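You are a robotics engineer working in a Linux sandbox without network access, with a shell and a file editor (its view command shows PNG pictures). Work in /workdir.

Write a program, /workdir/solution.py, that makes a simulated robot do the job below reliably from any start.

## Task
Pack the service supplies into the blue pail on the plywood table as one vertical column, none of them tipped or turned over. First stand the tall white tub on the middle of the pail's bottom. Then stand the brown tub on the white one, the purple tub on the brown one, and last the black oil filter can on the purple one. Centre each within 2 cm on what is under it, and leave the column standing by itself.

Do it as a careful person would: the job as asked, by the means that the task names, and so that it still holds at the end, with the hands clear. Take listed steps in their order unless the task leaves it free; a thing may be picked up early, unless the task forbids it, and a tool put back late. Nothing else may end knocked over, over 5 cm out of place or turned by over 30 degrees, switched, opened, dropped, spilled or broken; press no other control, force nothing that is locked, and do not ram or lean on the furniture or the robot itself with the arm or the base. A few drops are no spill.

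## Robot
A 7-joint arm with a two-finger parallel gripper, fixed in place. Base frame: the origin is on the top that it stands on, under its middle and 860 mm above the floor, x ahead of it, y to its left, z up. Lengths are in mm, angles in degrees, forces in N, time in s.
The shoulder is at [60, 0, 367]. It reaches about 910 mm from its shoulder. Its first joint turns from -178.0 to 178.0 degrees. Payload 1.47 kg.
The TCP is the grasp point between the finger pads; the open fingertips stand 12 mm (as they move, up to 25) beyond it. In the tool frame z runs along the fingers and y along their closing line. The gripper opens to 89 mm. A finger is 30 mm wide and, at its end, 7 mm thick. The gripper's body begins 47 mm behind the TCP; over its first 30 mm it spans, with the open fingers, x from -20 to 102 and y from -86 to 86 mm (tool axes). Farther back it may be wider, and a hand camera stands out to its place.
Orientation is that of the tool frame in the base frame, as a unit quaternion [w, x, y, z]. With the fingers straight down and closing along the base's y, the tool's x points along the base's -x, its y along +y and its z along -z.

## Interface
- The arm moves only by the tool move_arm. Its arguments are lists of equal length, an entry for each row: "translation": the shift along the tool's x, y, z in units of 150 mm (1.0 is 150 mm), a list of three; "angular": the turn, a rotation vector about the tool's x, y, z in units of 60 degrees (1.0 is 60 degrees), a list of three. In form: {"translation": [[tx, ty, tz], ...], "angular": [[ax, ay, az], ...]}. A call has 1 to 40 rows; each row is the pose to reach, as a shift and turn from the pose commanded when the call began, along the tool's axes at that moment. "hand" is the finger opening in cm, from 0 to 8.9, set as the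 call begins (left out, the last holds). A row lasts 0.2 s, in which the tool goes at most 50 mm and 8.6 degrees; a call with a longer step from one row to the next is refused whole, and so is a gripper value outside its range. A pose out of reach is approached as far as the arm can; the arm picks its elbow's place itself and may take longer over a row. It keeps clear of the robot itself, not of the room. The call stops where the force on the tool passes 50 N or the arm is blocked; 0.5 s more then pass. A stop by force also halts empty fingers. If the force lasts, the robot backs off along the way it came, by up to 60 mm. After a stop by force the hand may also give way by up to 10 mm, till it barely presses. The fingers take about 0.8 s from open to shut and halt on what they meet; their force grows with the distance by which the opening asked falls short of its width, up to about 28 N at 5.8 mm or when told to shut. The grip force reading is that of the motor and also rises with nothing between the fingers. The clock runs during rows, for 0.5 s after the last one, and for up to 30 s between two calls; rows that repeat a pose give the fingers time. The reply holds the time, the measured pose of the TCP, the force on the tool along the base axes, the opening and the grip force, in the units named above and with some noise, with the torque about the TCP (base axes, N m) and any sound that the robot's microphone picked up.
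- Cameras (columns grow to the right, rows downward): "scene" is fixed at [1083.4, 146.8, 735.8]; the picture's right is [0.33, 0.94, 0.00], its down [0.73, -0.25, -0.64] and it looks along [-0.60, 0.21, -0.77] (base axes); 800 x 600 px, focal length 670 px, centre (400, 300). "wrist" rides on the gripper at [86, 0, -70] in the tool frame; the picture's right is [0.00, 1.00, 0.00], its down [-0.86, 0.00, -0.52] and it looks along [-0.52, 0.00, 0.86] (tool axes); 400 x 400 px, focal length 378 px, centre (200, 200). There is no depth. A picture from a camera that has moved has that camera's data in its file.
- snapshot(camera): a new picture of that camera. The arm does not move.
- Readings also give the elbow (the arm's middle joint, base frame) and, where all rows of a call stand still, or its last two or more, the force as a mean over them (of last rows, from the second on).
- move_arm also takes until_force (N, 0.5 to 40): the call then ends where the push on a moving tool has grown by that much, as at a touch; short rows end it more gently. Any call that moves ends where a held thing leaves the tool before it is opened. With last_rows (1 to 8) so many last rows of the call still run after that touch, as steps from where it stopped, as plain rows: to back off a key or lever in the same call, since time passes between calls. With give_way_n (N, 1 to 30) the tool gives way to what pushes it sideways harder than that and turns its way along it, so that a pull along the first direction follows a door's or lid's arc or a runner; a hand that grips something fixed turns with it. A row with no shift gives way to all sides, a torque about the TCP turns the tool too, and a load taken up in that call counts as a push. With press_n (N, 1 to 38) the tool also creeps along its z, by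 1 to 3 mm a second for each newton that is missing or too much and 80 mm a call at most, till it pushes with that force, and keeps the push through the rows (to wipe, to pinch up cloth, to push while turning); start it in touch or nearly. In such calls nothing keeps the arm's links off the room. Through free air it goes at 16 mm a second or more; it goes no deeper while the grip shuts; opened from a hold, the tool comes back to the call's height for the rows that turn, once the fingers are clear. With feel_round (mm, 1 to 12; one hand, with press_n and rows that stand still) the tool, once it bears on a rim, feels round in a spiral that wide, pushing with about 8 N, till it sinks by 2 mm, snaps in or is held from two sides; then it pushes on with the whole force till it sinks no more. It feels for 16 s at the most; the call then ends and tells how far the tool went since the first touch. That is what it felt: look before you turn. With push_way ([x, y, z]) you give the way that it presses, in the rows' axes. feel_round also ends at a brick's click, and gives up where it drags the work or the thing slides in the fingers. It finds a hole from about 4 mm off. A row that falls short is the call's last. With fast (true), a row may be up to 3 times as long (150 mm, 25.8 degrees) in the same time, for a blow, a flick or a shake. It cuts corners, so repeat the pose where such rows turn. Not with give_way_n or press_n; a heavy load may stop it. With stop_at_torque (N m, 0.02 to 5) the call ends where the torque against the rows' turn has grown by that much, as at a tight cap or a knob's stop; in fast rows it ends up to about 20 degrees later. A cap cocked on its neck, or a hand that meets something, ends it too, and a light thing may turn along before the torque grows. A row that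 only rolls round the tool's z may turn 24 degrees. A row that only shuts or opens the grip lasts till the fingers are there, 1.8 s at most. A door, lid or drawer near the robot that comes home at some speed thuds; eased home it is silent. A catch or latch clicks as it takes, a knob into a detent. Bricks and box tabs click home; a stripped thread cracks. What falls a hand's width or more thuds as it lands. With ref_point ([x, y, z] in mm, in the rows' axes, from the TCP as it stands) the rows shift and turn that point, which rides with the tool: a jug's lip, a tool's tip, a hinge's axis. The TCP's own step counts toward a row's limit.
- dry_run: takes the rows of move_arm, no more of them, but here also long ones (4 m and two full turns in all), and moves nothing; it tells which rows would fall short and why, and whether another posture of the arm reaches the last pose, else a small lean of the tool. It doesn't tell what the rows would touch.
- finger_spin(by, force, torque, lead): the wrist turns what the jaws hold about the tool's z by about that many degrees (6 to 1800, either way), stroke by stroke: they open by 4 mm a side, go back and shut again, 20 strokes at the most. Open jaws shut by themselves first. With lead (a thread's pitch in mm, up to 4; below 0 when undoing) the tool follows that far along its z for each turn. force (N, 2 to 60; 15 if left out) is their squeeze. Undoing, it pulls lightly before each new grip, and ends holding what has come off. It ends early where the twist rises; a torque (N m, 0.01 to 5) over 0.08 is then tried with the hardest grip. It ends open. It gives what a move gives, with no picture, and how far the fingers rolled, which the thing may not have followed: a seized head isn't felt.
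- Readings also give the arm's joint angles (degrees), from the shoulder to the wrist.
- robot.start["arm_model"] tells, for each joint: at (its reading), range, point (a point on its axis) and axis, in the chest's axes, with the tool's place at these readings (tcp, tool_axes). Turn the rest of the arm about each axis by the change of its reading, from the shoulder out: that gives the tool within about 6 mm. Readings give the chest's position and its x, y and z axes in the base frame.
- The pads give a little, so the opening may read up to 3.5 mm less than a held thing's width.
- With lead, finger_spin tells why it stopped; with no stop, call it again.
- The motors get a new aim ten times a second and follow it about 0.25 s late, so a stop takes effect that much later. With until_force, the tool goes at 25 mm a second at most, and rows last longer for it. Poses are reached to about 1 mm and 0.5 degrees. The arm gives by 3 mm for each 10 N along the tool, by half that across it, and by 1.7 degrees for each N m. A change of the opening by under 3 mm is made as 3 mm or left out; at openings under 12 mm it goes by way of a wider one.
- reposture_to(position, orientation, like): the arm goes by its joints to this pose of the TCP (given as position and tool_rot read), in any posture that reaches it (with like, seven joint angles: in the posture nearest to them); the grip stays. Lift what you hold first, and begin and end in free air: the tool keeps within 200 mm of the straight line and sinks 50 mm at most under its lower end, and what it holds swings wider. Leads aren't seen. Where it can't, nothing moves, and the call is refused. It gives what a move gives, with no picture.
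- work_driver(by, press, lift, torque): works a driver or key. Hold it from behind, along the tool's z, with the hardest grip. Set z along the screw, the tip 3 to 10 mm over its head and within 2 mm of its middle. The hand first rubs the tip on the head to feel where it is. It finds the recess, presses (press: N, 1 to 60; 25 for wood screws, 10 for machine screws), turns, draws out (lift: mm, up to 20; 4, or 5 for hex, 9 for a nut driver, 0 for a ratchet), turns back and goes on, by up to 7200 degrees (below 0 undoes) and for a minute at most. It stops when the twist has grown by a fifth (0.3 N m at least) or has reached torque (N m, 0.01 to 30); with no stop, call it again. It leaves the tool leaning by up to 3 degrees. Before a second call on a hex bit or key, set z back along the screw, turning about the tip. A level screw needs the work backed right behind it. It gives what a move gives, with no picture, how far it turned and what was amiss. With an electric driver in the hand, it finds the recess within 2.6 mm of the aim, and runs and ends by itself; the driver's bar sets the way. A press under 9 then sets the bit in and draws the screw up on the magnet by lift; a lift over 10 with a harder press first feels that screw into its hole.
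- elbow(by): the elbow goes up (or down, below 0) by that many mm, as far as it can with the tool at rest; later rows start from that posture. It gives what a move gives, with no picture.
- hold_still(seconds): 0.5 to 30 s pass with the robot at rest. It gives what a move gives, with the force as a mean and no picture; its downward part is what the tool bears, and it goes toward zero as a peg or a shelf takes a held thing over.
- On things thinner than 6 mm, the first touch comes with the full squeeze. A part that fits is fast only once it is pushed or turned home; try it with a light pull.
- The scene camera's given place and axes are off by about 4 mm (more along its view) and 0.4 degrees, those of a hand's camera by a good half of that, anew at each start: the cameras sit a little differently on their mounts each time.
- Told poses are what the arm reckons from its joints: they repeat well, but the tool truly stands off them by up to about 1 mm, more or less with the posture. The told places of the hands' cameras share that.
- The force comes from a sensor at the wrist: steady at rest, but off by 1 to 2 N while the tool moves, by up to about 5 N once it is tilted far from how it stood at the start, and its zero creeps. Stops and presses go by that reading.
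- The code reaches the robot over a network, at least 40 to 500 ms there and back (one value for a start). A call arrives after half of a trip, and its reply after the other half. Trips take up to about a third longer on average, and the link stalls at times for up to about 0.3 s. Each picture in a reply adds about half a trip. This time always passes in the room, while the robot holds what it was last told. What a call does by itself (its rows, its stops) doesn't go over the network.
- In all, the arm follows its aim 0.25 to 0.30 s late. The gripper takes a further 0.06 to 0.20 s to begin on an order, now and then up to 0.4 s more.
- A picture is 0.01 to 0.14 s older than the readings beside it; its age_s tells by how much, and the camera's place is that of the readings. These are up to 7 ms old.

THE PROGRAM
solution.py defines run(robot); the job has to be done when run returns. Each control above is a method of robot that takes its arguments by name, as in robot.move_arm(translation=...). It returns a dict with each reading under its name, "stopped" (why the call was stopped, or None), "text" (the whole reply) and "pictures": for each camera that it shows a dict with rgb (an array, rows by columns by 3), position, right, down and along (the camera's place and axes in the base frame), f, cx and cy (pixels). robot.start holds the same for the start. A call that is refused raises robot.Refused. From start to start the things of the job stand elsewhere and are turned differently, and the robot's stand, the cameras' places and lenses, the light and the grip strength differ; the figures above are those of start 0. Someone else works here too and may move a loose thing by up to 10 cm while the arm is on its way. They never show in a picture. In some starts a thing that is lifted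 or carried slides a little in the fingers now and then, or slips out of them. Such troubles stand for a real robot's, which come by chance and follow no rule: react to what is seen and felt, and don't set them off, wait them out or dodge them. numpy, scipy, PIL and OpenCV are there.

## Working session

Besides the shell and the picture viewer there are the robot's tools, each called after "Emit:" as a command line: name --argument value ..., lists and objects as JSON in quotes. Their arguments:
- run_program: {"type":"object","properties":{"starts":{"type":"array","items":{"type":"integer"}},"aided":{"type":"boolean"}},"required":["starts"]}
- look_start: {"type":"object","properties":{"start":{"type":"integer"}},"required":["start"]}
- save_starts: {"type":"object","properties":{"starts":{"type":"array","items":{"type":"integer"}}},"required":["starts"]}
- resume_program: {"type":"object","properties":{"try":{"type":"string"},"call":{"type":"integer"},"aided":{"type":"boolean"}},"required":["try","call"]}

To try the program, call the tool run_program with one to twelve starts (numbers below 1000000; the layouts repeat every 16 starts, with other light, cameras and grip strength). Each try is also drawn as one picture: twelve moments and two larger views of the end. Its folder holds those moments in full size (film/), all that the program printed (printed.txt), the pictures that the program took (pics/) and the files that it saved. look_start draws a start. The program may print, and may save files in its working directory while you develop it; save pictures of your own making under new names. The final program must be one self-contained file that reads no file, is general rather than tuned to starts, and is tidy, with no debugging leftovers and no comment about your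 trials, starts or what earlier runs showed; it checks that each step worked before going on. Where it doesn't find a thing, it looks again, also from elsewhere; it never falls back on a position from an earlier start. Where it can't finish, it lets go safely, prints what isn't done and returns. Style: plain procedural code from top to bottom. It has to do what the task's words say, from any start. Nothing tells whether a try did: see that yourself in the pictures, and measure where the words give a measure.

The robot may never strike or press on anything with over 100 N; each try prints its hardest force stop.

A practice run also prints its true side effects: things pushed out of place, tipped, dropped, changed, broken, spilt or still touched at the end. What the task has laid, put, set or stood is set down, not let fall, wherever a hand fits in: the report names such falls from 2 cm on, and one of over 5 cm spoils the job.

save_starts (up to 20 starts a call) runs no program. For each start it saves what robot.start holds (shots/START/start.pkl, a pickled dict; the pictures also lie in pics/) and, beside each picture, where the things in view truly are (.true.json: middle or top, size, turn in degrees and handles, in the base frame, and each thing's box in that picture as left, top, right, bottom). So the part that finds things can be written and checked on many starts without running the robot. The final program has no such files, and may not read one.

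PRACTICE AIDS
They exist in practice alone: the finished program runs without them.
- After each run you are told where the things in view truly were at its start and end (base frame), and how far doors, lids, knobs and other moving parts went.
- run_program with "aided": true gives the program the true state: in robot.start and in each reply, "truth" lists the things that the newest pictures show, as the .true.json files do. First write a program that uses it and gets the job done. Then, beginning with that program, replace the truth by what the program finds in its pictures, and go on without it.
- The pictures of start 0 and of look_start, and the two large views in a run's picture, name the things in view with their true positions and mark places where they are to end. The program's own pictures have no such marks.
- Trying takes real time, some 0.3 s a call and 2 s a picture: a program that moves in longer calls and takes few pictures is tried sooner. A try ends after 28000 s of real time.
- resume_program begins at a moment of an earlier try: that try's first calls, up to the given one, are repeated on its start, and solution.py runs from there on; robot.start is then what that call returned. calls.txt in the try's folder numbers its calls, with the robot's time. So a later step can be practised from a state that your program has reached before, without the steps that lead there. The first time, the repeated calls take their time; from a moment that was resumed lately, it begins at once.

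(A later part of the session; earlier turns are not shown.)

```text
truly, at the end (base frame, mm): tire talc tub middle [797.0, 280.0, 10.0], turned 37.0 degrees; copper paste tub middle [797.0, 282.0, 113.0], turned -101.0 degrees; metal polish tub middle [798.0, 282.0, 181.0], turned -90.0 degrees; oil filter middle [798.0, 282.0, 248.0], turned 38.0 degrees; pail bail middle [770.0, 224.0, 15.0], turned to -0.0 degrees (shut 0.0, open 236.0); small pail middle [797.0, 281.0, 3.0], turned -135.0 degrees; water bottle middle [945.0, 292.0, 40.0], turned -115.0 degrees
truly, parts that move: pail bail turns from 0 (shut) to 236 (open) degrees: -0 at the start, -0 to -0 on the way, -0 at the end; degreaser spray bottle trigger turns from 0 (shut) to 24 (open) degrees: -0 at the start, -0 to -0 on the way, -0 at the end
0.13, -0.12]
 93.2 up err [-0.3 -0.3 -0.2] 0.3 st 602 None [-0.9, 1.4, -0.2] 88.8 0.1 [23.4, 50.5, -4.1, 66.7, 5.7, 33.0, -3.2] []
 94.7 check err [-0.3 -0.1 -0.1] 0.2 st 501 None [-1.4, 2.1, -0.6] 88.8 0.1 [24.5, 27.2, -3.5, 102.3, 6.3, 5.5, -4.9] []
 98.3 over black err [-0.4  0.5 -0.6] 0.3 st 380 None [-0.7, 1.0, -1.2] 88.8 0.2 [43.1, 1.4, 11.0, 131.8, -1.9, 10.8, 1.4] []
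100.2 look black err [ 0.3  0.2 -0.1] 0.2 st 364 None [-0.7, 1.1, -1.1] 88.8 0.1 [56.5, 23.0, -5.3, 134.7, -13.8, -14.1, 12.7] []
plan black (20.0, np.float64(257.56519133791215), 30, 0)
101.5 hover err [-0.5  1.  -0.1] 0.2 st 434 None [-0.4, 1.0, -1.0] 88.8 0.1 [52.4, 34.7, -0.2, 118.7, -14.2, -3.5, 12.5] []
103.0 pre err [ 0.5 -0.3  0.4] 0.5 st 455 None [-0.3, 1.1, -1.1] 88.8 0.0 [54.3, 48.6, -2.8, 113.8, -13.3, -13.0, 12.9] []
104.1 pre2 err [ 0.1 -0.3  0.4] 0.2 st 455 None [-0.2, 0.8, -1.1] 88.8 0.1 [55.3, 48.5, -3.6, 113.7, -12.9, -12.3, 13.0] []
106.9 down err [ 0.  -0.1 -0.2] 0.2 st 476 None [-0.3, 1.0, -0.8] 88.8 0.0 [56.1, 58.1, -4.5, 108.5, -11.8, -17.0, 12.7] []
109.3 close None [-0.44, 0.87, -0.72] 64.8 27.5 [-0.06, -0.09, -0.05]
112.2 lift err [ 0.2 -0.1 -0.7] 0.2 st 440 None [-0.3, 0.9, -3.1] 64.8 27.8 [43.2, 15.3, 10.9, 117.8, -7.8, 17.2, 5.6] []
      moved black [423. 502. -24.] [423.0, 502.0, 273.0] 0
113.6 held None [-0.3, 0.96, -2.97] 64.8 27.3 [-0.05, -0.09, -0.05]
117.4 carry err [-0.4 -0.4 -2.6] 0.4 st 607 None [-0.8, 1.7, -2.5] 64.8 27.8 [21.7, 48.4, -1.5, 64.8, 2.2, 36.8, -1.4] []
      moved black [423. 502. 273.] [797.0, 282.0, 271.0] 0
118.4 lower err [-0.1  0.4  0.2] 0.3 st 605 None [-0.7, 1.6, -2.4] 64.8 27.8 [22.0, 48.9, -1.8, 65.1, 2.0, 36.0, -0.7] []
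      moved black [797. 282. 271.] [797.0, 282.0, 264.0] 0
121.2 touch err [ 0.2 -0.1  7.8] 0.2 st 603 stopped in row 11: the force on the tool changed by as much as was asked; the commanded pose now lies on the row's line, as far along as the tool got [-1.1, 1.3, -1.7] 64.8 27.2 [22.1, 49.9, -1.9, 66.0, 1.9, 34.2, -0.7] []
122.5 rest None [-1.07, 1.35, -2.37] 64.8 26.9 [-0.16, -0.18, -0.12]
      moved black [797. 282. 264.] [797.0, 281.0, 249.0] 0
124.1 open None [-0.8, 1.29, -0.96] 88.8 0.1 [-0.14, -0.13, -0.1]
125.1 up err [ 0.3 -0.6  1. ] 0.5 st 612 None [-0.9, 1.5, -0.9] 88.8 0.0 [21.9, 47.2, -1.8, 61.4, 1.5, 41.6, -1.0] []
      moved black [797. 281. 249.] [798.0, 282.0, 248.0] 0
126.8 check err [-0.1  0.4 -0.5] 0.3 st 517 None [-1.5, 1.8, -0.9] 88.8 0.0 [22.6, 22.0, -1.8, 97.7, 1.6, 15.2, -0.8] []

start 8: the program ran to its end; ended at 132 s after 122 calls; force stops 0; side effects: none; picture: runs/004_start8/film.png
truly, at the start (base frame, mm): tire talc tub middle [613.0, 316.0, 7.0], turned 74.0 degrees; blue pail top [797.0, 281.0, -56.0], turned -135.0 degrees; copper paste tub middle [686.0, 487.0, -23.0], turned -49.0 degrees; metal polish tub middle [523.0, 605.0, -28.0], turned -143.0 degrees; oil filter middle [411.0, 491.0, -24.0], turned 56.0 degrees; pail bail middle [770.0, 224.0, 15.0], turned to -0.0 degrees (shut 0.0, open 236.0)
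truly, at the end (base frame, mm): tire talc tub middle [797.0, 282.0, 10.0], turned 66.0 degrees; copper paste tub middle [797.0, 281.0, 113.0], turned -65.0 degrees; metal polish tub middle [798.0, 282.0, 181.0], turned -175.0 degrees; oil filter middle [798.0, 282.0, 248.0], turned 23.0 degrees; pail bail middle [770.0, 224.0, 15.0], turned to -0.0 degrees (shut 0.0, open 236.0); small pail middle [797.0, 281.0, 3.0], turned -135.0 degrees; water bottle middle [945.0, 292.0, 40.0], turned -115.0 degrees
truly, parts that move: pail bail turns from 0 (shut) to 236 (open) degrees: -0 at the start, -0 to -0 on the way, -0 at the end; degreaser spray bottle trigger turns from 0 (shut) to 24 (open) degrees: -0 at the start, -0 to -0 on the way, -0 at the end
.0, 282.0, 182.0] 0
 95.3 open None [-0.32, -0.35, -0.05] 88.8 0.1 [0.03, -0.04, 0.0]
 96.3 up err [-0.8  0.4 -0.2] 0.1 st 602 None [-0.7, -0.4, -0.6] 88.8 0.1 [24.5, 50.5, -5.5, 66.8, 6.7, 33.1, -3.4] []
 98.0 check err [-0.4 -0.4 -0.2] 0.3 st 501 None [-0.4, -0.9, -0.3] 88.8 0.0 [25.1, 27.2, -4.1, 102.0, 7.9, 6.0, -6.3] []
101.9 over black err [0.3 0.9 0.3] 0.4 st 364 None [-1.5, 0.3, 0.0] 88.8 0.1 [42.0, -1.4, 12.5, 135.2, 0.8, 9.8, -0.6] []
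103.8 look black err [-0.6 -0.5 -0.8] 0.1 st 348 None [-1.3, 0.0, -0.1] 88.8 0.0 [59.0, 21.3, -7.8, 138.2, -14.6, -15.7, 13.6] []
plan black (20.0, np.float64(263.60470386149586), 30, 0)
105.3 hover err [0.4 0.3 1. ] 0.1 st 419 None [-1.3, -0.1, 0.0] 88.8 0.1 [52.5, 32.6, -0.6, 122.4, -16.0, -5.2, 13.9] []
106.9 pre err [-0.2  0.2  0. ] 0.1 st 440 None [-1.3, 0.2, -0.2] 88.8 0.1 [56.4, 47.2, -4.8, 117.4, -14.0, -15.0, 14.2] []
108.1 pre2 err [ 0.3 -0.9  0. ] 0.1 st 440 None [-1.3, -0.2, -0.3] 88.8 0.1 [56.3, 47.2, -4.7, 117.5, -14.1, -15.1, 14.2] []
110.9 down err [0.2 0.7 0.1] 0.4 st 462 None [-1.7, 0.0, -0.5] 88.8 0.1 [56.6, 56.8, -5.0, 111.9, -12.8, -19.1, 14.0] []
113.3 close None [-1.41, 0.15, 0.01] 66.3 28.3 [0.02, -0.2, -0.09]
116.2 lift err [-0.4  1.   0.2] 0.1 st 425 None [-1.2, 0.4, -2.3] 66.3 27.7 [45.0, 12.6, 9.4, 121.3, -5.9, 16.4, 4.4] []
      moved black [410. 491. -24.] [410.0, 492.0, 273.0] 0
117.8 held None [-1.22, 0.08, -2.4] 66.3 27.7 [0.0, -0.19, -0.09]
121.7 carry err [-0.9 -0.3  1.1] 0.4 st 607 None [0.1, -0.6, -1.7] 66.3 28.2 [22.0, 48.0, -1.7, 65.1, 1.2, 36.8, -0.3] []
      moved black [410. 492. 273.] [796.0, 281.0, 274.0] 1
122.8 lower err [ 0.3 -0.2 -0.6] 0.3 st 605 None [-0.4, -0.4, -1.9] 66.3 27.1 [21.7, 49.0, -1.3, 65.0, 1.5, 36.0, -0.6] []
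      moved black [796. 281. 274.] [797.0, 282.0, 263.0] 0
125.6 touch err [1.  0.1 8.2] 0.4 st 603 stopped in row 10: the force on the tool changed by as much as was asked; the commanded pose now lies on the row's line, as far along as the tool got [-0.4, -0.5, -0.7] 66.3 28.1 [21.4, 50.0, -0.9, 65.7, 1.6, 34.4, -1.3] []
126.8 rest None [-0.4, -0.51, -1.26] 66.3 27.5 [0.05, -0.05, 0.02]
      moved black [797. 282. 263.] [797.0, 282.0, 249.0] 0
128.8 open None [-0.42, -0.42, -0.37] 88.5 0.2 [0.08, -0.07, 0.03]
129.9 up err [-0.9  0.2 -0.6] 0.3 st 612 None [-0.4, -0.4, -0.1] 88.5 0.1 [21.4, 46.9, -0.9, 62.0, 1.4, 41.2, -1.0] []
131.5 check err [-0.6 -0.4 -0.2] 0.3 st 517 None [-0.3, -1.1, 0.0] 88.5 0.1 [22.1, 21.9, -1.3, 97.8, 1.0, 15.2, -0.5] []

start 9: the program ran to its end; ended at 157 s after 122 calls; force stops 0; side effects: none; picture: runs/004_start9/film.png
truly, at the start (base frame, mm): tire talc tub middle [650.0, 354.0, 7.0], turned -179.0 degrees; copper paste tub middle [518.0, 602.0, -23.0], turned 65.0 degrees; metal polish tub middle [665.0, 491.0, -28.0], turned -134.0 degrees; oil filter middle [567.0, 426.0, -24.0], turned -139.0 degrees
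truly, at the end (base frame, mm): tire talc tub middle [797.0, 281.0, 10.0], turned -174.0 degrees; copper paste tub middle [798.0, 282.0, 113.0], turned 33.0 degrees; metal polish tub middle [797.0, 281.0, 181.0], turned -152.0 degrees; oil filter middle [796.0, 281.0, 248.0], turned -158.0 degrees; pail bail middle [770.0, 224.0, 15.0], turned to -0.0 degrees (shut 0.0, open 236.0); small pail middle [797.0, 281.0, 3.0], turned -135.0 degrees; water bottle middle [945.0, 292.0, 40.0], turned -115.0 degrees
truly, parts that move: degreaser spray bottle trigger turns from 0 (shut) to 24 (open) degrees: -0 at the start, -0 to -0 on the way, -0 at the end; pail bail turns from 0 (shut) to 236 (open) degrees: -0 at the start, -0 to -0 on the way, -0 at the end
.01]
      moved purple [797. 280. 195.] [797.0, 281.0, 182.0] 0
115.5 open None [0.42, -0.04, 0.04] 88.8 0.1 [0.0, 0.06, 0.01]
116.8 up err [-0.3 -0.1 -0.8] 0.3 st 620 None [0.3, 0.3, -0.4] 88.8 0.1 [26.5, 54.6, -10.2, 57.5, 10.9, 43.6, -4.8] []
119.0 check err [-0.6 -0.1  0.6] 0.2 st 501 None [0.6, 0.2, 0.3] 88.8 0.1 [28.0, 27.2, -6.7, 101.9, 14.4, 6.2, -11.3] []
122.6 over black err [0.5 0.6 0. ] 0.2 st 421 None [0.5, 0.2, 0.3] 88.8 0.1 [46.5, 8.9, -6.3, 122.3, 2.3, 12.8, -1.5] []
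124.6 look black err [ 0.2  0.7 -0.2] 0.1 st 407 None [0.2, 0.7, 0.3] 88.8 0.2 [40.6, 28.2, 0.6, 125.6, 5.9, -9.8, -5.1] []
plan black (20.0, np.float64(106.81984043548741), 30, 0)
126.5 hover err [-0.2 -0.1  0.3] 0.3 st 477 None [0.0, 0.4, 0.6] 88.8 0.0 [41.3, 39.9, -0.7, 108.5, 5.3, 1.7, -4.5] []
128.6 pre err [0.6 0.4 0. ] 0.1 st 496 None [0.4, 0.0, 0.4] 88.8 0.1 [40.1, 53.1, 0.7, 103.3, 4.9, -6.4, -4.8] []
130.3 pre2 err [-0.5 -0.9 -0.2] 0.2 st 496 None [0.4, 0.3, 0.3] 88.8 0.1 [40.0, 53.0, 0.7, 103.6, 4.9, -6.5, -4.8] []
133.3 down err [0.4 1.  0.4] 0.5 st 515 None [0.3, -0.1, 0.4] 88.8 0.0 [40.4, 62.0, 0.6, 97.8, 5.0, -9.9, -4.3] []
135.6 close None [0.21, -0.18, 0.51] 66.2 28.4 [0.01, 0.03, 0.01]
139.1 lift err [-2.2 -0.1 -0.8] 0.2 st 482 None [0.7, 0.2, -1.6] 66.2 27.7 [47.0, 22.1, -7.1, 107.8, 6.7, 20.3, -4.7] []
      moved black [567. 426. -24.] [564.0, 426.0, 272.0] 0
141.4 held None [0.57, 0.22, -1.69] 66.2 28.2 [-0.06, 0.09, 0.01]
144.3 carry err [0.5 0.5 1.1] 0.2 st 607 None [0.0, 0.2, -1.9] 66.2 27.5 [27.2, 48.8, -10.2, 64.3, 11.1, 37.5, -5.5] []
      moved black [564. 426. 272.] [797.0, 281.0, 275.0] 0
146.0 lower err [0.1 0.4 1.1] 0.2 st 605 None [0.3, -0.2, -1.7] 66.2 27.5 [27.1, 49.2, -10.0, 65.3, 11.2, 36.0, -5.7] []
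      moved black [797. 281. 275.] [796.0, 281.0, 264.0] 0
149.4 touch err [ 0.3 -0.3  8.4] 0.2 st 603 stopped in row 11: the force on the tool changed by as much as was asked; the commanded pose now lies on the row's line, as far along as the tool got [0.3, 0.6, -0.7] 66.2 27.7 [26.7, 50.3, -9.4, 65.6, 11.5, 34.9, -6.0] []
150.8 rest None [0.63, 0.52, -0.5] 66.2 28.0 [-0.12, 0.07, -0.05]
      moved black [796. 281. 264.] [796.0, 281.0, 248.0] 0
153.1 open None [0.53, 0.7, 0.51] 88.8 0.2 [-0.1, 0.11, -0.04]
154.3 up err [ 0.6 -0.8  0.3] 0.2 st 612 None [0.4, 0.6, 0.0] 88.8 0.1 [26.6, 47.6, -9.9, 61.3, 10.4, 41.8, -5.1] []
156.4 check err [-1.5  1.  -1. ] 0.4 st 517 None [0.1, 0.6, -0.1] 88.8 0.2 [31.0, 22.2, -10.9, 97.8, 9.8, 15.4, -6.3] []

start 10: the program ran to its end; ended at 169 s after 173 calls; force stops 0; side effects: none; picture: runs/004_start10/film.png
truly, at the start (base frame, mm): tire talc tub middle [621.0, 369.0, 7.0], turned -45.0 degrees; blue pail top [797.0, 281.0, -56.0], turned -135.0 degrees; copper paste tub middle [689.0, 472.0, -23.0], turned 100.0 degrees; metal polish tub middle [568.0, 552.0, -28.0], turned -156.0 degrees; oil filter middle [520.0, 408.0, -24.0], turned -57.0 degrees
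truly, at the end (base frame, mm): tire talc tub middle [798.0, 282.0, 10.0], turned -54.0 degrees; copper paste tub middle [798.0, 281.0, 113.0], turned 88.0 degrees; metal polish tub middle [797.0, 281.0, 181.0], turned -146.0 degrees; oil filter middle [797.0, 281.0, 248.0], turned -79.0 degrees; pail bail middle [770.0, 224.0, 15.0], turned to -0.0 degrees (shut 0.0, open 236.0); small pail middle [797.0, 281.0, 3.0], turned -135.0 degrees; water bottle middle [945.0, 292.0, 40.0], turned -115.0 degrees
truly, parts that move: degreaser spray bottle trigger turns from 0 (shut) to 24 (open) degrees: -0 at the start, -0 to -0 on the way, -0 at the end; pail bail turns from 0 (shut) to 236 (open) degrees: -0 at the start, -0 to -0 on the way, -0 at the end
d purple [797. 282. 196.] [797.0, 281.0, 182.0] 0
137.2 open None [0.17, 0.16, 0.49] 88.8 0.1 [-0.03, 0.07, 0.02]
138.4 up err [-0.4  0.9 -0.7] 0.2 st 602 None [0.0, 0.3, 0.1] 88.8 0.0 [22.0, 50.5, -1.5, 66.6, 1.3, 32.9, -0.4] []
139.8 check err [-0.8 -0.6  0.7] 0.3 st 501 None [-0.1, 0.4, 0.1] 88.8 0.0 [22.3, 26.9, -1.5, 102.3, 1.3, 5.9, -0.8] []
142.6 over black err [0.6 0.8 0. ] 0.3 st 376 None [0.0, -0.2, -0.2] 88.8 0.0 [32.2, 0.6, 9.4, 132.6, -0.5, 10.6, 0.7] []
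144.4 look black err [0.7 0.2 0.7] 0.4 st 360 None [0.1, 0.3, -0.2] 88.8 0.1 [42.1, 22.4, -2.3, 136.0, -7.7, -14.7, 6.6] []
plan black (20.0, np.float64(145.597236077657), 30, 0)
145.7 hover err [-0.2 -0.2 -0.3] 0.3 st 430 None [-0.2, -0.2, 0.4] 88.8 0.0 [39.9, 34.0, 0.5, 120.1, -7.7, -3.9, 6.4] []
147.2 pre err [-0.3  0.   0. ] 0.1 st 451 None [-0.3, 0.3, 0.3] 88.8 0.1 [41.8, 48.1, -1.6, 115.1, -7.0, -13.1, 6.6] []
148.2 pre2 err [ 0.8 -0.1  0. ] 0.3 st 451 None [-0.4, 0.3, 0.5] 88.8 0.0 [41.6, 48.2, -1.5, 114.9, -7.1, -13.0, 6.6] []
151.0 down err [-0.1  0.1 -0.1] 0.3 st 472 None [0.2, 0.1, 0.0] 88.8 0.0 [43.1, 57.6, -2.8, 109.9, -5.7, -17.7, 6.9] []
152.7 close None [0.28, 0.21, 0.22] 65.5 27.7 [-0.03, 0.02, 0.0]
155.6 lift err [-0.7  0.2  0.3] 0.3 st 436 None [-0.6, 0.2, -2.2] 65.5 27.5 [37.1, 14.1, 4.5, 119.1, -4.1, 16.7, 3.5] []
      moved black [520. 408. -24.] [519.0, 408.0, 274.0] 0
157.0 held None [-0.58, 0.19, -2.19] 65.5 26.9 [-0.01, -0.1, -0.02]
159.7 carry err [ 0.1  0.4 -0.6] 0.3 st 607 None [-0.3, 0.2, -2.0] 65.5 27.6 [21.7, 48.5, -1.2, 64.3, 1.0, 37.3, -0.6] []
      moved black [519. 408. 274.] [797.0, 281.0, 273.0] 0
160.8 lower err [0.4 0.2 0.3] 0.6 st 605 None [0.1, -0.5, -2.2] 65.5 27.4 [21.1, 48.8, -0.6, 65.4, 1.6, 35.6, -1.0] []
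      moved black [797. 281. 273.] [797.0, 282.0, 264.0] 1
163.4 touch err [ 0.2 -0.3  8. ] 0.3 st 603 stopped in row 10: the force on the tool changed by as much as was asked; the commanded pose now lies on the row's line, as far along as the tool got [0.1, 0.0, -1.3] 65.5 27.5 [21.5, 49.8, -1.1, 66.1, 1.1, 34.2, -0.7] []
164.6 rest None [0.09, 0.09, -1.54] 65.5 27.7 [-0.01, 0.03, 0.02]
      moved black [797. 282. 264.] [797.0, 281.0, 249.0] 0
166.3 open None [0.12, 0.11, -0.09] 88.8 0.1 [-0.06, 0.02, -0.02]
167.3 up err [ 0.1  0.1 -0.2] 0.2 st 612 None [0.2, 0.0, -0.3] 88.8 0.1 [21.7, 47.2, -1.2, 61.5, 0.9, 41.4, -0.2] []
168.8 check err [ 0.4 -1.  -0.5] 0.3 st 517 None [0.0, -0.1, -0.5] 88.8 0.1 [21.0, 21.9, -0.2, 97.7, 1.6, 15.3, -1.5] []

start 11: the program ran to its end; ended at 139 s after 122 calls; force stops 0; side effects: none; picture: runs/004_start11/film.png
truly, at the start (base frame, mm): tire talc tub middle [142.0, 640.0, 7.0], turned -163.0 degrees; blue pail top [365.0, 762.0, -56.0], turned -90.0 degrees; copper paste tub middle [176.0, 787.0, -23.0], turned -30.0 degrees; metal polish tub middle [-12.0, 788.0, -28.0], turned -23.0 degrees; oil filter middle [-2.0, 648.0, -24.0], turned -87.0 degrees; pail bail middle [386.0, 702.0, 15.0], turned to -0.0 degrees (shut 0.0, open 236.0)
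truly, at the end (base frame, mm): tire talc tub middle [365.0, 762.0, 10.0], turned -178.0 degrees; copper paste tub middle [366.0, 762.0, 113.0], turned -33.0 degrees; metal polish tub middle [365.0, 762.0, 181.0], turned -55.0 degrees; oil filter middle [364.0, 762.0, 248.0], turned -114.0 degrees; pail bail middle [386.0, 702.0, 15.0], turned to -0.0 degrees (shut 0.0, open 236.0); small pail middle [365.0, 762.0, 3.0], turned -90.0 degrees; water bottle middle [462.0, 875.0, 40.0], turned -70.0 degrees
truly, parts that move: pail bail turns from 0 (shut) to 236 (open) degrees: -0 at the start, -0 to -0 on the way, -0 at the end; degreaser spray bottle trigger turns from 0 (shut) to 24 (open) degrees: -0 at the start, -0 to -0 on the way, -0 at the end
le [365. 761. 198.] [366.0, 762.0, 181.0] 0
 99.3 open None [0.29, -0.32, 0.4] 88.3 0.0 [0.03, 0.05, 0.04]
100.4 up err [-0.1 -0.4 -0.9] 0.2 st 634 None [0.2, 0.0, 0.4] 88.3 0.0 [66.7, 61.1, 3.3, 47.8, -4.1, 41.1, 1.9] []
102.2 check err [0.  0.5 1.1] 0.3 st 532 None [0.0, -0.9, 0.8] 88.3 0.1 [65.1, 33.0, 3.4, 92.4, -5.1, 9.8, 3.5] []
105.9 over black err [ 1.3 -1.1 -1.6] 0.3 st 410 None [0.1, 0.4, 0.1] 88.3 0.0 [76.5, 7.0, 18.5, 125.3, -7.7, 12.1, 5.6] []
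107.8 look black err [-0.2 -0.5  0.5] 0.3 st 395 None [0.2, 0.2, 0.1] 88.3 0.1 [95.7, 26.7, -4.6, 127.1, -23.6, -10.4, 21.4] []
plan black (19.85, np.float64(213.47524665178054), 35, 0)
109.5 hover err [-0.2  0.1 -0.2] 0.3 st 454 None [-0.9, -0.2, 0.1] 88.3 0.2 [95.0, 39.4, -3.3, 113.4, -22.3, -8.5, 20.6] []
112.2 pre err [0.9 0.2 0.3] 0.4 st 477 None [0.2, 0.2, 0.1] 88.3 0.1 [97.5, 53.3, -6.4, 107.5, -19.8, -16.6, 20.6] []
114.3 pre2 err [-1.3 -0.4  0. ] 0.2 st 477 None [-0.1, 0.2, 0.0] 88.3 0.1 [99.0, 53.4, -7.5, 107.7, -19.0, -16.8, 20.7] []
117.2 down err [ 0.4  0.6 -0.1] 0.4 st 499 None [0.1, -0.1, 0.2] 88.3 0.1 [99.7, 63.0, -8.5, 101.8, -16.7, -20.9, 20.2] []
119.1 close None [-0.12, 0.18, 0.34] 66.3 21.7 [-0.03, -0.01, 0.01]
122.3 lift err [ 1.7  0.2 -0.2] 0.3 st 454 None [0.1, -0.2, -1.7] 66.3 21.4 [80.5, 20.2, 14.5, 114.1, -15.5, 11.8, 11.5] []
      moved black [ -2. 648. -24.] [-1.0, 648.0, 274.0] 0
124.1 held None [-0.09, 0.07, -1.93] 66.3 21.6 [0.0, 0.0, 0.01]
127.6 carry err [ 0.9 -0.8 -0.1] 0.2 st 622 None [-0.1, -0.4, -1.5] 66.3 21.6 [64.5, 54.6, 6.5, 56.8, -7.3, 33.8, 3.1] []
      moved black [ -1. 648. 274.] [366.0, 760.0, 274.0] 0
128.9 lower err [-0.8 -0.1  0.1] 0.4 st 620 None [0.6, -0.3, -1.0] 66.3 22.1 [65.1, 55.4, 5.7, 56.5, -7.7, 33.6, 4.1] []
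      moved black [366. 760. 274.] [364.0, 761.0, 264.0] 1
132.1 touch err [0.  0.3 7.4] 0.1 st 618 stopped in row 11: the force on the tool changed by as much as was asked; the commanded pose now lies on the row's line, as far along as the tool got [-0.2, -0.3, -0.6] 66.3 21.5 [64.7, 56.4, 6.1, 57.7, -7.7, 31.1, 3.6] []
133.4 rest None [-0.08, -0.26, -1.33] 66.3 21.5 [0.01, 0.0, 0.01]
      moved black [364. 761. 264.] [365.0, 762.0, 249.0] 0
135.4 open None [0.07, -0.19, 0.18] 88.7 0.1 [-0.01, 0.02, 0.01]
136.5 up err [ 0.  -0.4 -0.2] 0.2 st 626 None [-0.2, -0.4, 0.1] 88.7 0.1 [64.7, 53.4, 6.7, 54.0, -7.4, 37.8, 3.1] []
138.4 check err [-0.1 -0.1  0.5] 0.4 st 548 None [0.3, -0.5, 0.3] 88.7 0.0 [62.4, 28.5, 6.8, 87.6, -8.3, 19.5, 5.5] []

start 12: the program ran to its end; ended at 125 s after 122 calls; force stops 0; side effects: none; picture: runs/004_start12/film.png
truly, at the start (base frame, mm): tire talc tub middle [487.0, 435.0, 7.0], turned 117.0 degrees; copper paste tub middle [696.0, 410.0, -23.0], turned -67.0 degrees; metal polish tub middle [505.0, 594.0, -28.0], turned 50.0 degrees; oil filter middle [611.0, 478.0, -24.0], turned -64.0 degrees
truly, at the end (base frame, mm): tire talc tub middle [798.0, 282.0, 10.0], turned 93.0 degrees; copper paste tub middle [799.0, 281.0, 113.0], turned -34.0 degrees; metal polish tub middle [798.0, 282.0, 181.0], turned 18.0 degrees; oil filter middle [799.0, 281.0, 248.0], turned -84.0 degrees; pail bail middle [770.0, 224.0, 15.0], turned to -0.0 degrees (shut 0.0, open 236.0); small pail middle [797.0, 281.0, 3.0], turned -135.0 degrees; water bottle middle [945.0, 292.0, 40.0], turned -115.0 degrees
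truly, parts that move: pail bail turns from 0 (shut) to 236 (open) degrees: -0 at the start, -0 to -0 on the way, -0 at the end
 196.] [798.0, 282.0, 181.0] 0
 92.8 open None [-0.03, 0.09, 0.21] 88.9 0.0 [-0.05, 0.0, -0.01]
 93.8 up err [-0.1  0.5 -0.8] 0.2 st 602 None [0.3, 0.3, -0.5] 88.9 0.1 [28.7, 51.3, -12.3, 66.3, 14.6, 33.7, -7.4] []
 95.3 check err [-0.1 -0.3  0.6] 0.2 st 501 None [0.2, 0.0, -0.4] 88.9 0.0 [30.2, 27.5, -9.0, 101.5, 17.7, 6.7, -13.7] []
 97.9 over black err [ 0.  -0.5  0.6] 0.1 st 486 None [0.4, 0.0, -0.2] 88.9 0.0 [48.7, 20.4, -8.1, 106.3, 7.3, 17.5, -5.2] []
 99.7 look black err [-0.2  0.8  0.8] 0.1 st 474 None [-0.3, 0.0, 0.0] 88.9 0.0 [43.2, 36.9, -0.9, 109.3, 10.4, -2.3, -8.7] []
plan black (20.0, np.float64(93.18271359094882), 30, 0)
101.0 hover err [ 0.1 -0.1 -0.6] 0.4 st 544 None [-0.2, 0.2, 0.4] 88.9 0.0 [45.1, 50.3, -4.2, 89.0, 12.7, 11.1, -9.8] []
102.5 pre err [0.5 0.4 0.3] 0.4 st 560 None [0.1, 0.0, -0.1] 88.9 0.0 [44.5, 62.4, -3.1, 83.2, 12.5, 4.5, -9.2] []
103.6 pre2 err [ 0.3 -0.1  0.5] 0.3 st 560 None [0.7, -0.3, 0.1] 88.9 0.2 [43.8, 62.2, -2.3, 83.5, 12.6, 4.4, -9.7] []
106.4 down err [-1.1 -1.1 -0.5] 0.4 st 577 None [-0.1, 0.2, 0.2] 88.9 0.1 [43.4, 70.9, -1.7, 77.4, 11.8, 1.7, -9.8] []
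108.2 close None [-0.12, -0.04, 0.18] 64.2 27.9 [-0.02, -0.04, 0.01]
111.1 lift err [ 2.2  0.1 -0.3] 0.4 st 548 None [0.0, -0.1, -2.2] 64.2 27.9 [48.4, 35.4, -9.4, 86.7, 10.5, 28.8, -6.5] []
      moved black [611. 478. -24.] [614.0, 479.0, 273.0] 1
112.7 held None [-0.01, 0.03, -2.0] 64.2 27.5 [-0.01, -0.01, 0.0]
115.5 carry err [-1.   0.2  0. ] 0.4 st 607 None [-0.2, 0.7, -1.2] 64.2 28.2 [28.8, 48.6, -12.7, 65.3, 14.1, 37.0, -7.0] []
      moved black [614. 479. 273.] [798.0, 281.0, 274.0] 0
116.5 lower err [ 0.6 -0.1  0.3] 0.1 st 605 None [0.2, 0.0, -1.8] 64.2 28.0 [28.5, 49.8, -12.5, 64.4, 14.1, 37.0, -7.1] []
      moved black [798. 281. 274.] [799.0, 281.0, 264.0] 0
119.4 touch err [ 0.1 -0.5  7.7] 0.2 st 603 stopped in row 11: the force on the tool changed by as much as was asked; the commanded pose now lies on the row's line, as far along as the tool got [0.0, 0.1, -0.9] 64.2 27.6 [28.5, 50.5, -12.1, 65.8, 14.2, 34.9, -7.3] []
120.6 rest None [-0.07, 0.14, -1.54] 64.2 28.1 [-0.03, -0.01, 0.0]
      moved black [799. 281. 264.] [799.0, 281.0, 249.0] 0
122.3 open None [0.11, 0.12, -0.35] 88.9 0.1 [0.0, 0.01, 0.02]
123.2 up err [-0.3  0.2  0.3] 0.2 st 612 None [0.4, 0.2, 0.1] 88.9 0.1 [28.4, 47.8, -12.7, 61.3, 12.9, 42.2, -6.0] []
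124.7 check err [-0.5 -1.  -1. ] 0.4 st 517 None [0.2, -0.4, -0.2] 88.9 0.0 [32.1, 22.4, -12.2, 97.6, 14.0, 15.7, -10.1] []
```

```bash
cd /workdir; cat > dev/brief.py <<'E'
import re,sys
for l in open(sys.argv[1]):
    l=l.rstrip()
    l=re.sub(r'\[[-\d. ,]*\] \[\]$','',l); l=re.sub(r'err \[.*?\] \S+ st \d+ ','',l)
    print(l[:210])
E
python3 dev/brief.py runs/004_start10/printed.txt | grep -v -E ' (over|look|hover|pre|pre2|down|up|check|lower) ' | head -75
```

```text
[39.6, -11.8, 0.2, 140.1, 0.8, 20.7, -0.8]
  5.1 overview None [-0.1, -0.1, 0.4] 88.8 0.1 
  7.6 pailview None [0.1, 0.2, 0.1] 88.8 0.0 
plan white (20.0, np.float64(39.926424839530455), 30, 0)
 19.8 close None [0.06, -0.04, 0.34] 72.0 27.0 [0.0, 0.02, 0.01]
 21.6 lift stopped in row 6: the held thing left the tool; the commanded pose is now the measured one [0.4, -0.4, -0.8] 50.4 2.5 [33.4, 30.6, -0.1, 107.2, 0.5, 12.0, -0.3] ['heard']
      moved white [621. 369.   7.] [622.0, 376.0, 7.0] 0
time_s: 21.6
position: [621.2, 368.4, 214.9]
tool_rot: [-0.075, 0.926, 0.275, 0.249]
contact_force: [0.4, -0.4, -0.8]
moment: [0.07, 0.0, 0.05]
gripper_width: 50.4
gripper_force: 2.5
joint angles: [33.4, 30.6, -0.1, 107.2, 0.5, 12.0, -0.3]
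elbow: [222.0, 107.1, 592.1]
joints allow a turn about the tool's z of: [220.0, -220.0]
chest position: [0.1, -0.0, 366.9]
chest axes: [[1.0, 0.0, 0.0], [0.0, 1.0, 0.0], [0.0, 0.0, 1.0]]
heard: thud
stopped in row 6: the held thing left the tool; the commanded pose is now the measured one 23.0 held None [0.38, -0.18, -0.11] 0.0 22.3 [0.03, 0.04, 0.04]
 24.9 open None [0.42, -0.14, -0.09] 88.8 0.0 [0.03, 0.04, 0.04]
plan white (20.0, np.float64(40.98012365085195), 30, 0)
 35.5 close None [-0.13, -0.17, 0.24] 71.3 27.7 [0.04, -0.03, 0.02]
 37.4 lift None [0.0, 0.0, -3.9] 71.3 27.6 
      moved white [623. 376.   7.] [622.0, 375.0, 167.0] 0
 38.8 held None [-0.03, 0.05, -3.78] 71.3 27.8 [0.0, -0.01, 0.01]
 41.5 carry None [-0.2, -0.2, -3.7] 71.3 27.3 
      moved white [623. 375. 167.] [797.0, 282.0, 167.0] 1
      moved white [797. 282. 167.] [797.0, 281.0, 25.0] 0
 46.0 touch stopped in row 10: the force on the tool changed by as much as was asked; the commanded pose now lies on the row's line, as far along as the tool got [-0.1, -0.4, -1.5] 71.3 28.0 
 47.9 rest None [-0.28, -0.51, -1.83] 71.3 28.8 [-0.02, 0.02, 0.02]
      moved white [797. 281.  25.] [797.0, 281.0, 11.0] 0
 49.6 open None [-0.24, -0.19, 0.4] 88.3 0.1 [-0.03, 0.01, 0.0]
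plan brown (19.85, np.float64(31.340157231255585), 35, 0)
 63.9 close None [0.05, -0.03, 0.45] 73.2 27.7 [-0.01, 0.04, 0.02]
 65.7 lift None [0.4, -0.1, -1.7] 73.2 27.9 
      moved brown [689. 472. -23.] [691.0, 473.0, 138.0] 0
 67.1 held None [0.33, -0.01, -1.84] 73.2 27.7 [-0.01, 0.07, 0.04]
 69.3 carry None [0.3, 0.3, -1.8] 72.7 26.5 
      moved brown [691. 473. 138.] [797.0, 281.0, 137.0] 0
      moved brown [797. 281. 137.] [798.0, 281.0, 127.0] 0
 72.8 touch stopped in row 9: the force on the tool changed by as much as was asked; the commanded pose now lies on the row's line, as far along as the tool got [0.2, 0.1, -1.5] 72.7 25.9 
 74.0 rest None [0.25, 0.19, -1.79] 72.7 26.7 [-0.02, 0.05, 0.02]
      moved brown [798. 281. 127.] [798.0, 281.0, 114.0] 0
 75.7 open None [0.2, 0.25, -0.41] 88.8 0.0 [-0.05, 0.01, -0.01]
plan purple (20.0, np.float64(38.80897639108258), 30, 0)
 91.3 close None [0.44, 0.24, 0.26] 73.2 28.1 [-0.04, 0.07, 0.03]
 93.4 lift stopped in row 7: the held thing left the tool; the commanded pose is now the measured one [-0.4, 0.1, -0.4] 0.0 2.3 
      moved purple [568. 552. -28.] [572.0, 557.0, -28.0] 0
time_s: 93.4
position: [567.6, 552.8, 165.9]
tool_rot: [-0.104, 0.885, 0.386, 0.24]
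contact_force: [-0.4, 0.1, -0.4]
moment: [0.0, -0.07, 0.0]
gripper_width: 0.0
gripper_force: 2.3
joint angles: [46.2, 49.5, 1.5, 83.4, -3.4, 16.8, 2.6]
elbow: [237.0, 186.1, 517.0]
joints allow a turn about the tool's z of: [210.0, -210.0]
chest position: [0.1, -0.0, 366.9]
chest axes: [[1.0, 0.0, 0.0], [0.0, 1.0, 0.0], [0.0, 0.0, 1.0]]
stopped in row 7: the held thing left the tool; the commanded pose is now the measured one 94.8 held None [-0.47, 0.51, -0.41] 0.0 23.0 [-0.04, -0.07, -0.03]
 96.7 open None [-0.49, 0.52, -0.42] 88.8 0.1 [-0.07, -0.1, -0.05]
plan purple (20.0, np.float64(43.35531277765968), 30, 0)
107.7 close None [0.22, -0.01, -0.1] 73.2 27.7 [-0.01, 0.01, 0.04]
109.8 lift stopped in row 6: the held thing left the tool; the commanded pose is now the measured one [-0.2, 0.5, -0.5] 0.0 18.1 
      moved purple [572. 557. -28.] [561.0, 558.0, -28.0] 0
time_s: 109.8
position: [571.4, 557.4, 137.2]
tool_rot: [-0.103, 0.885, 0.388, 0.235]
contact_force: [-0.2, 0.5, -0.5]
moment: [-0.07, -0.05, -0.02]
gripper_width: 0.0
gripper_force: 18.1
```

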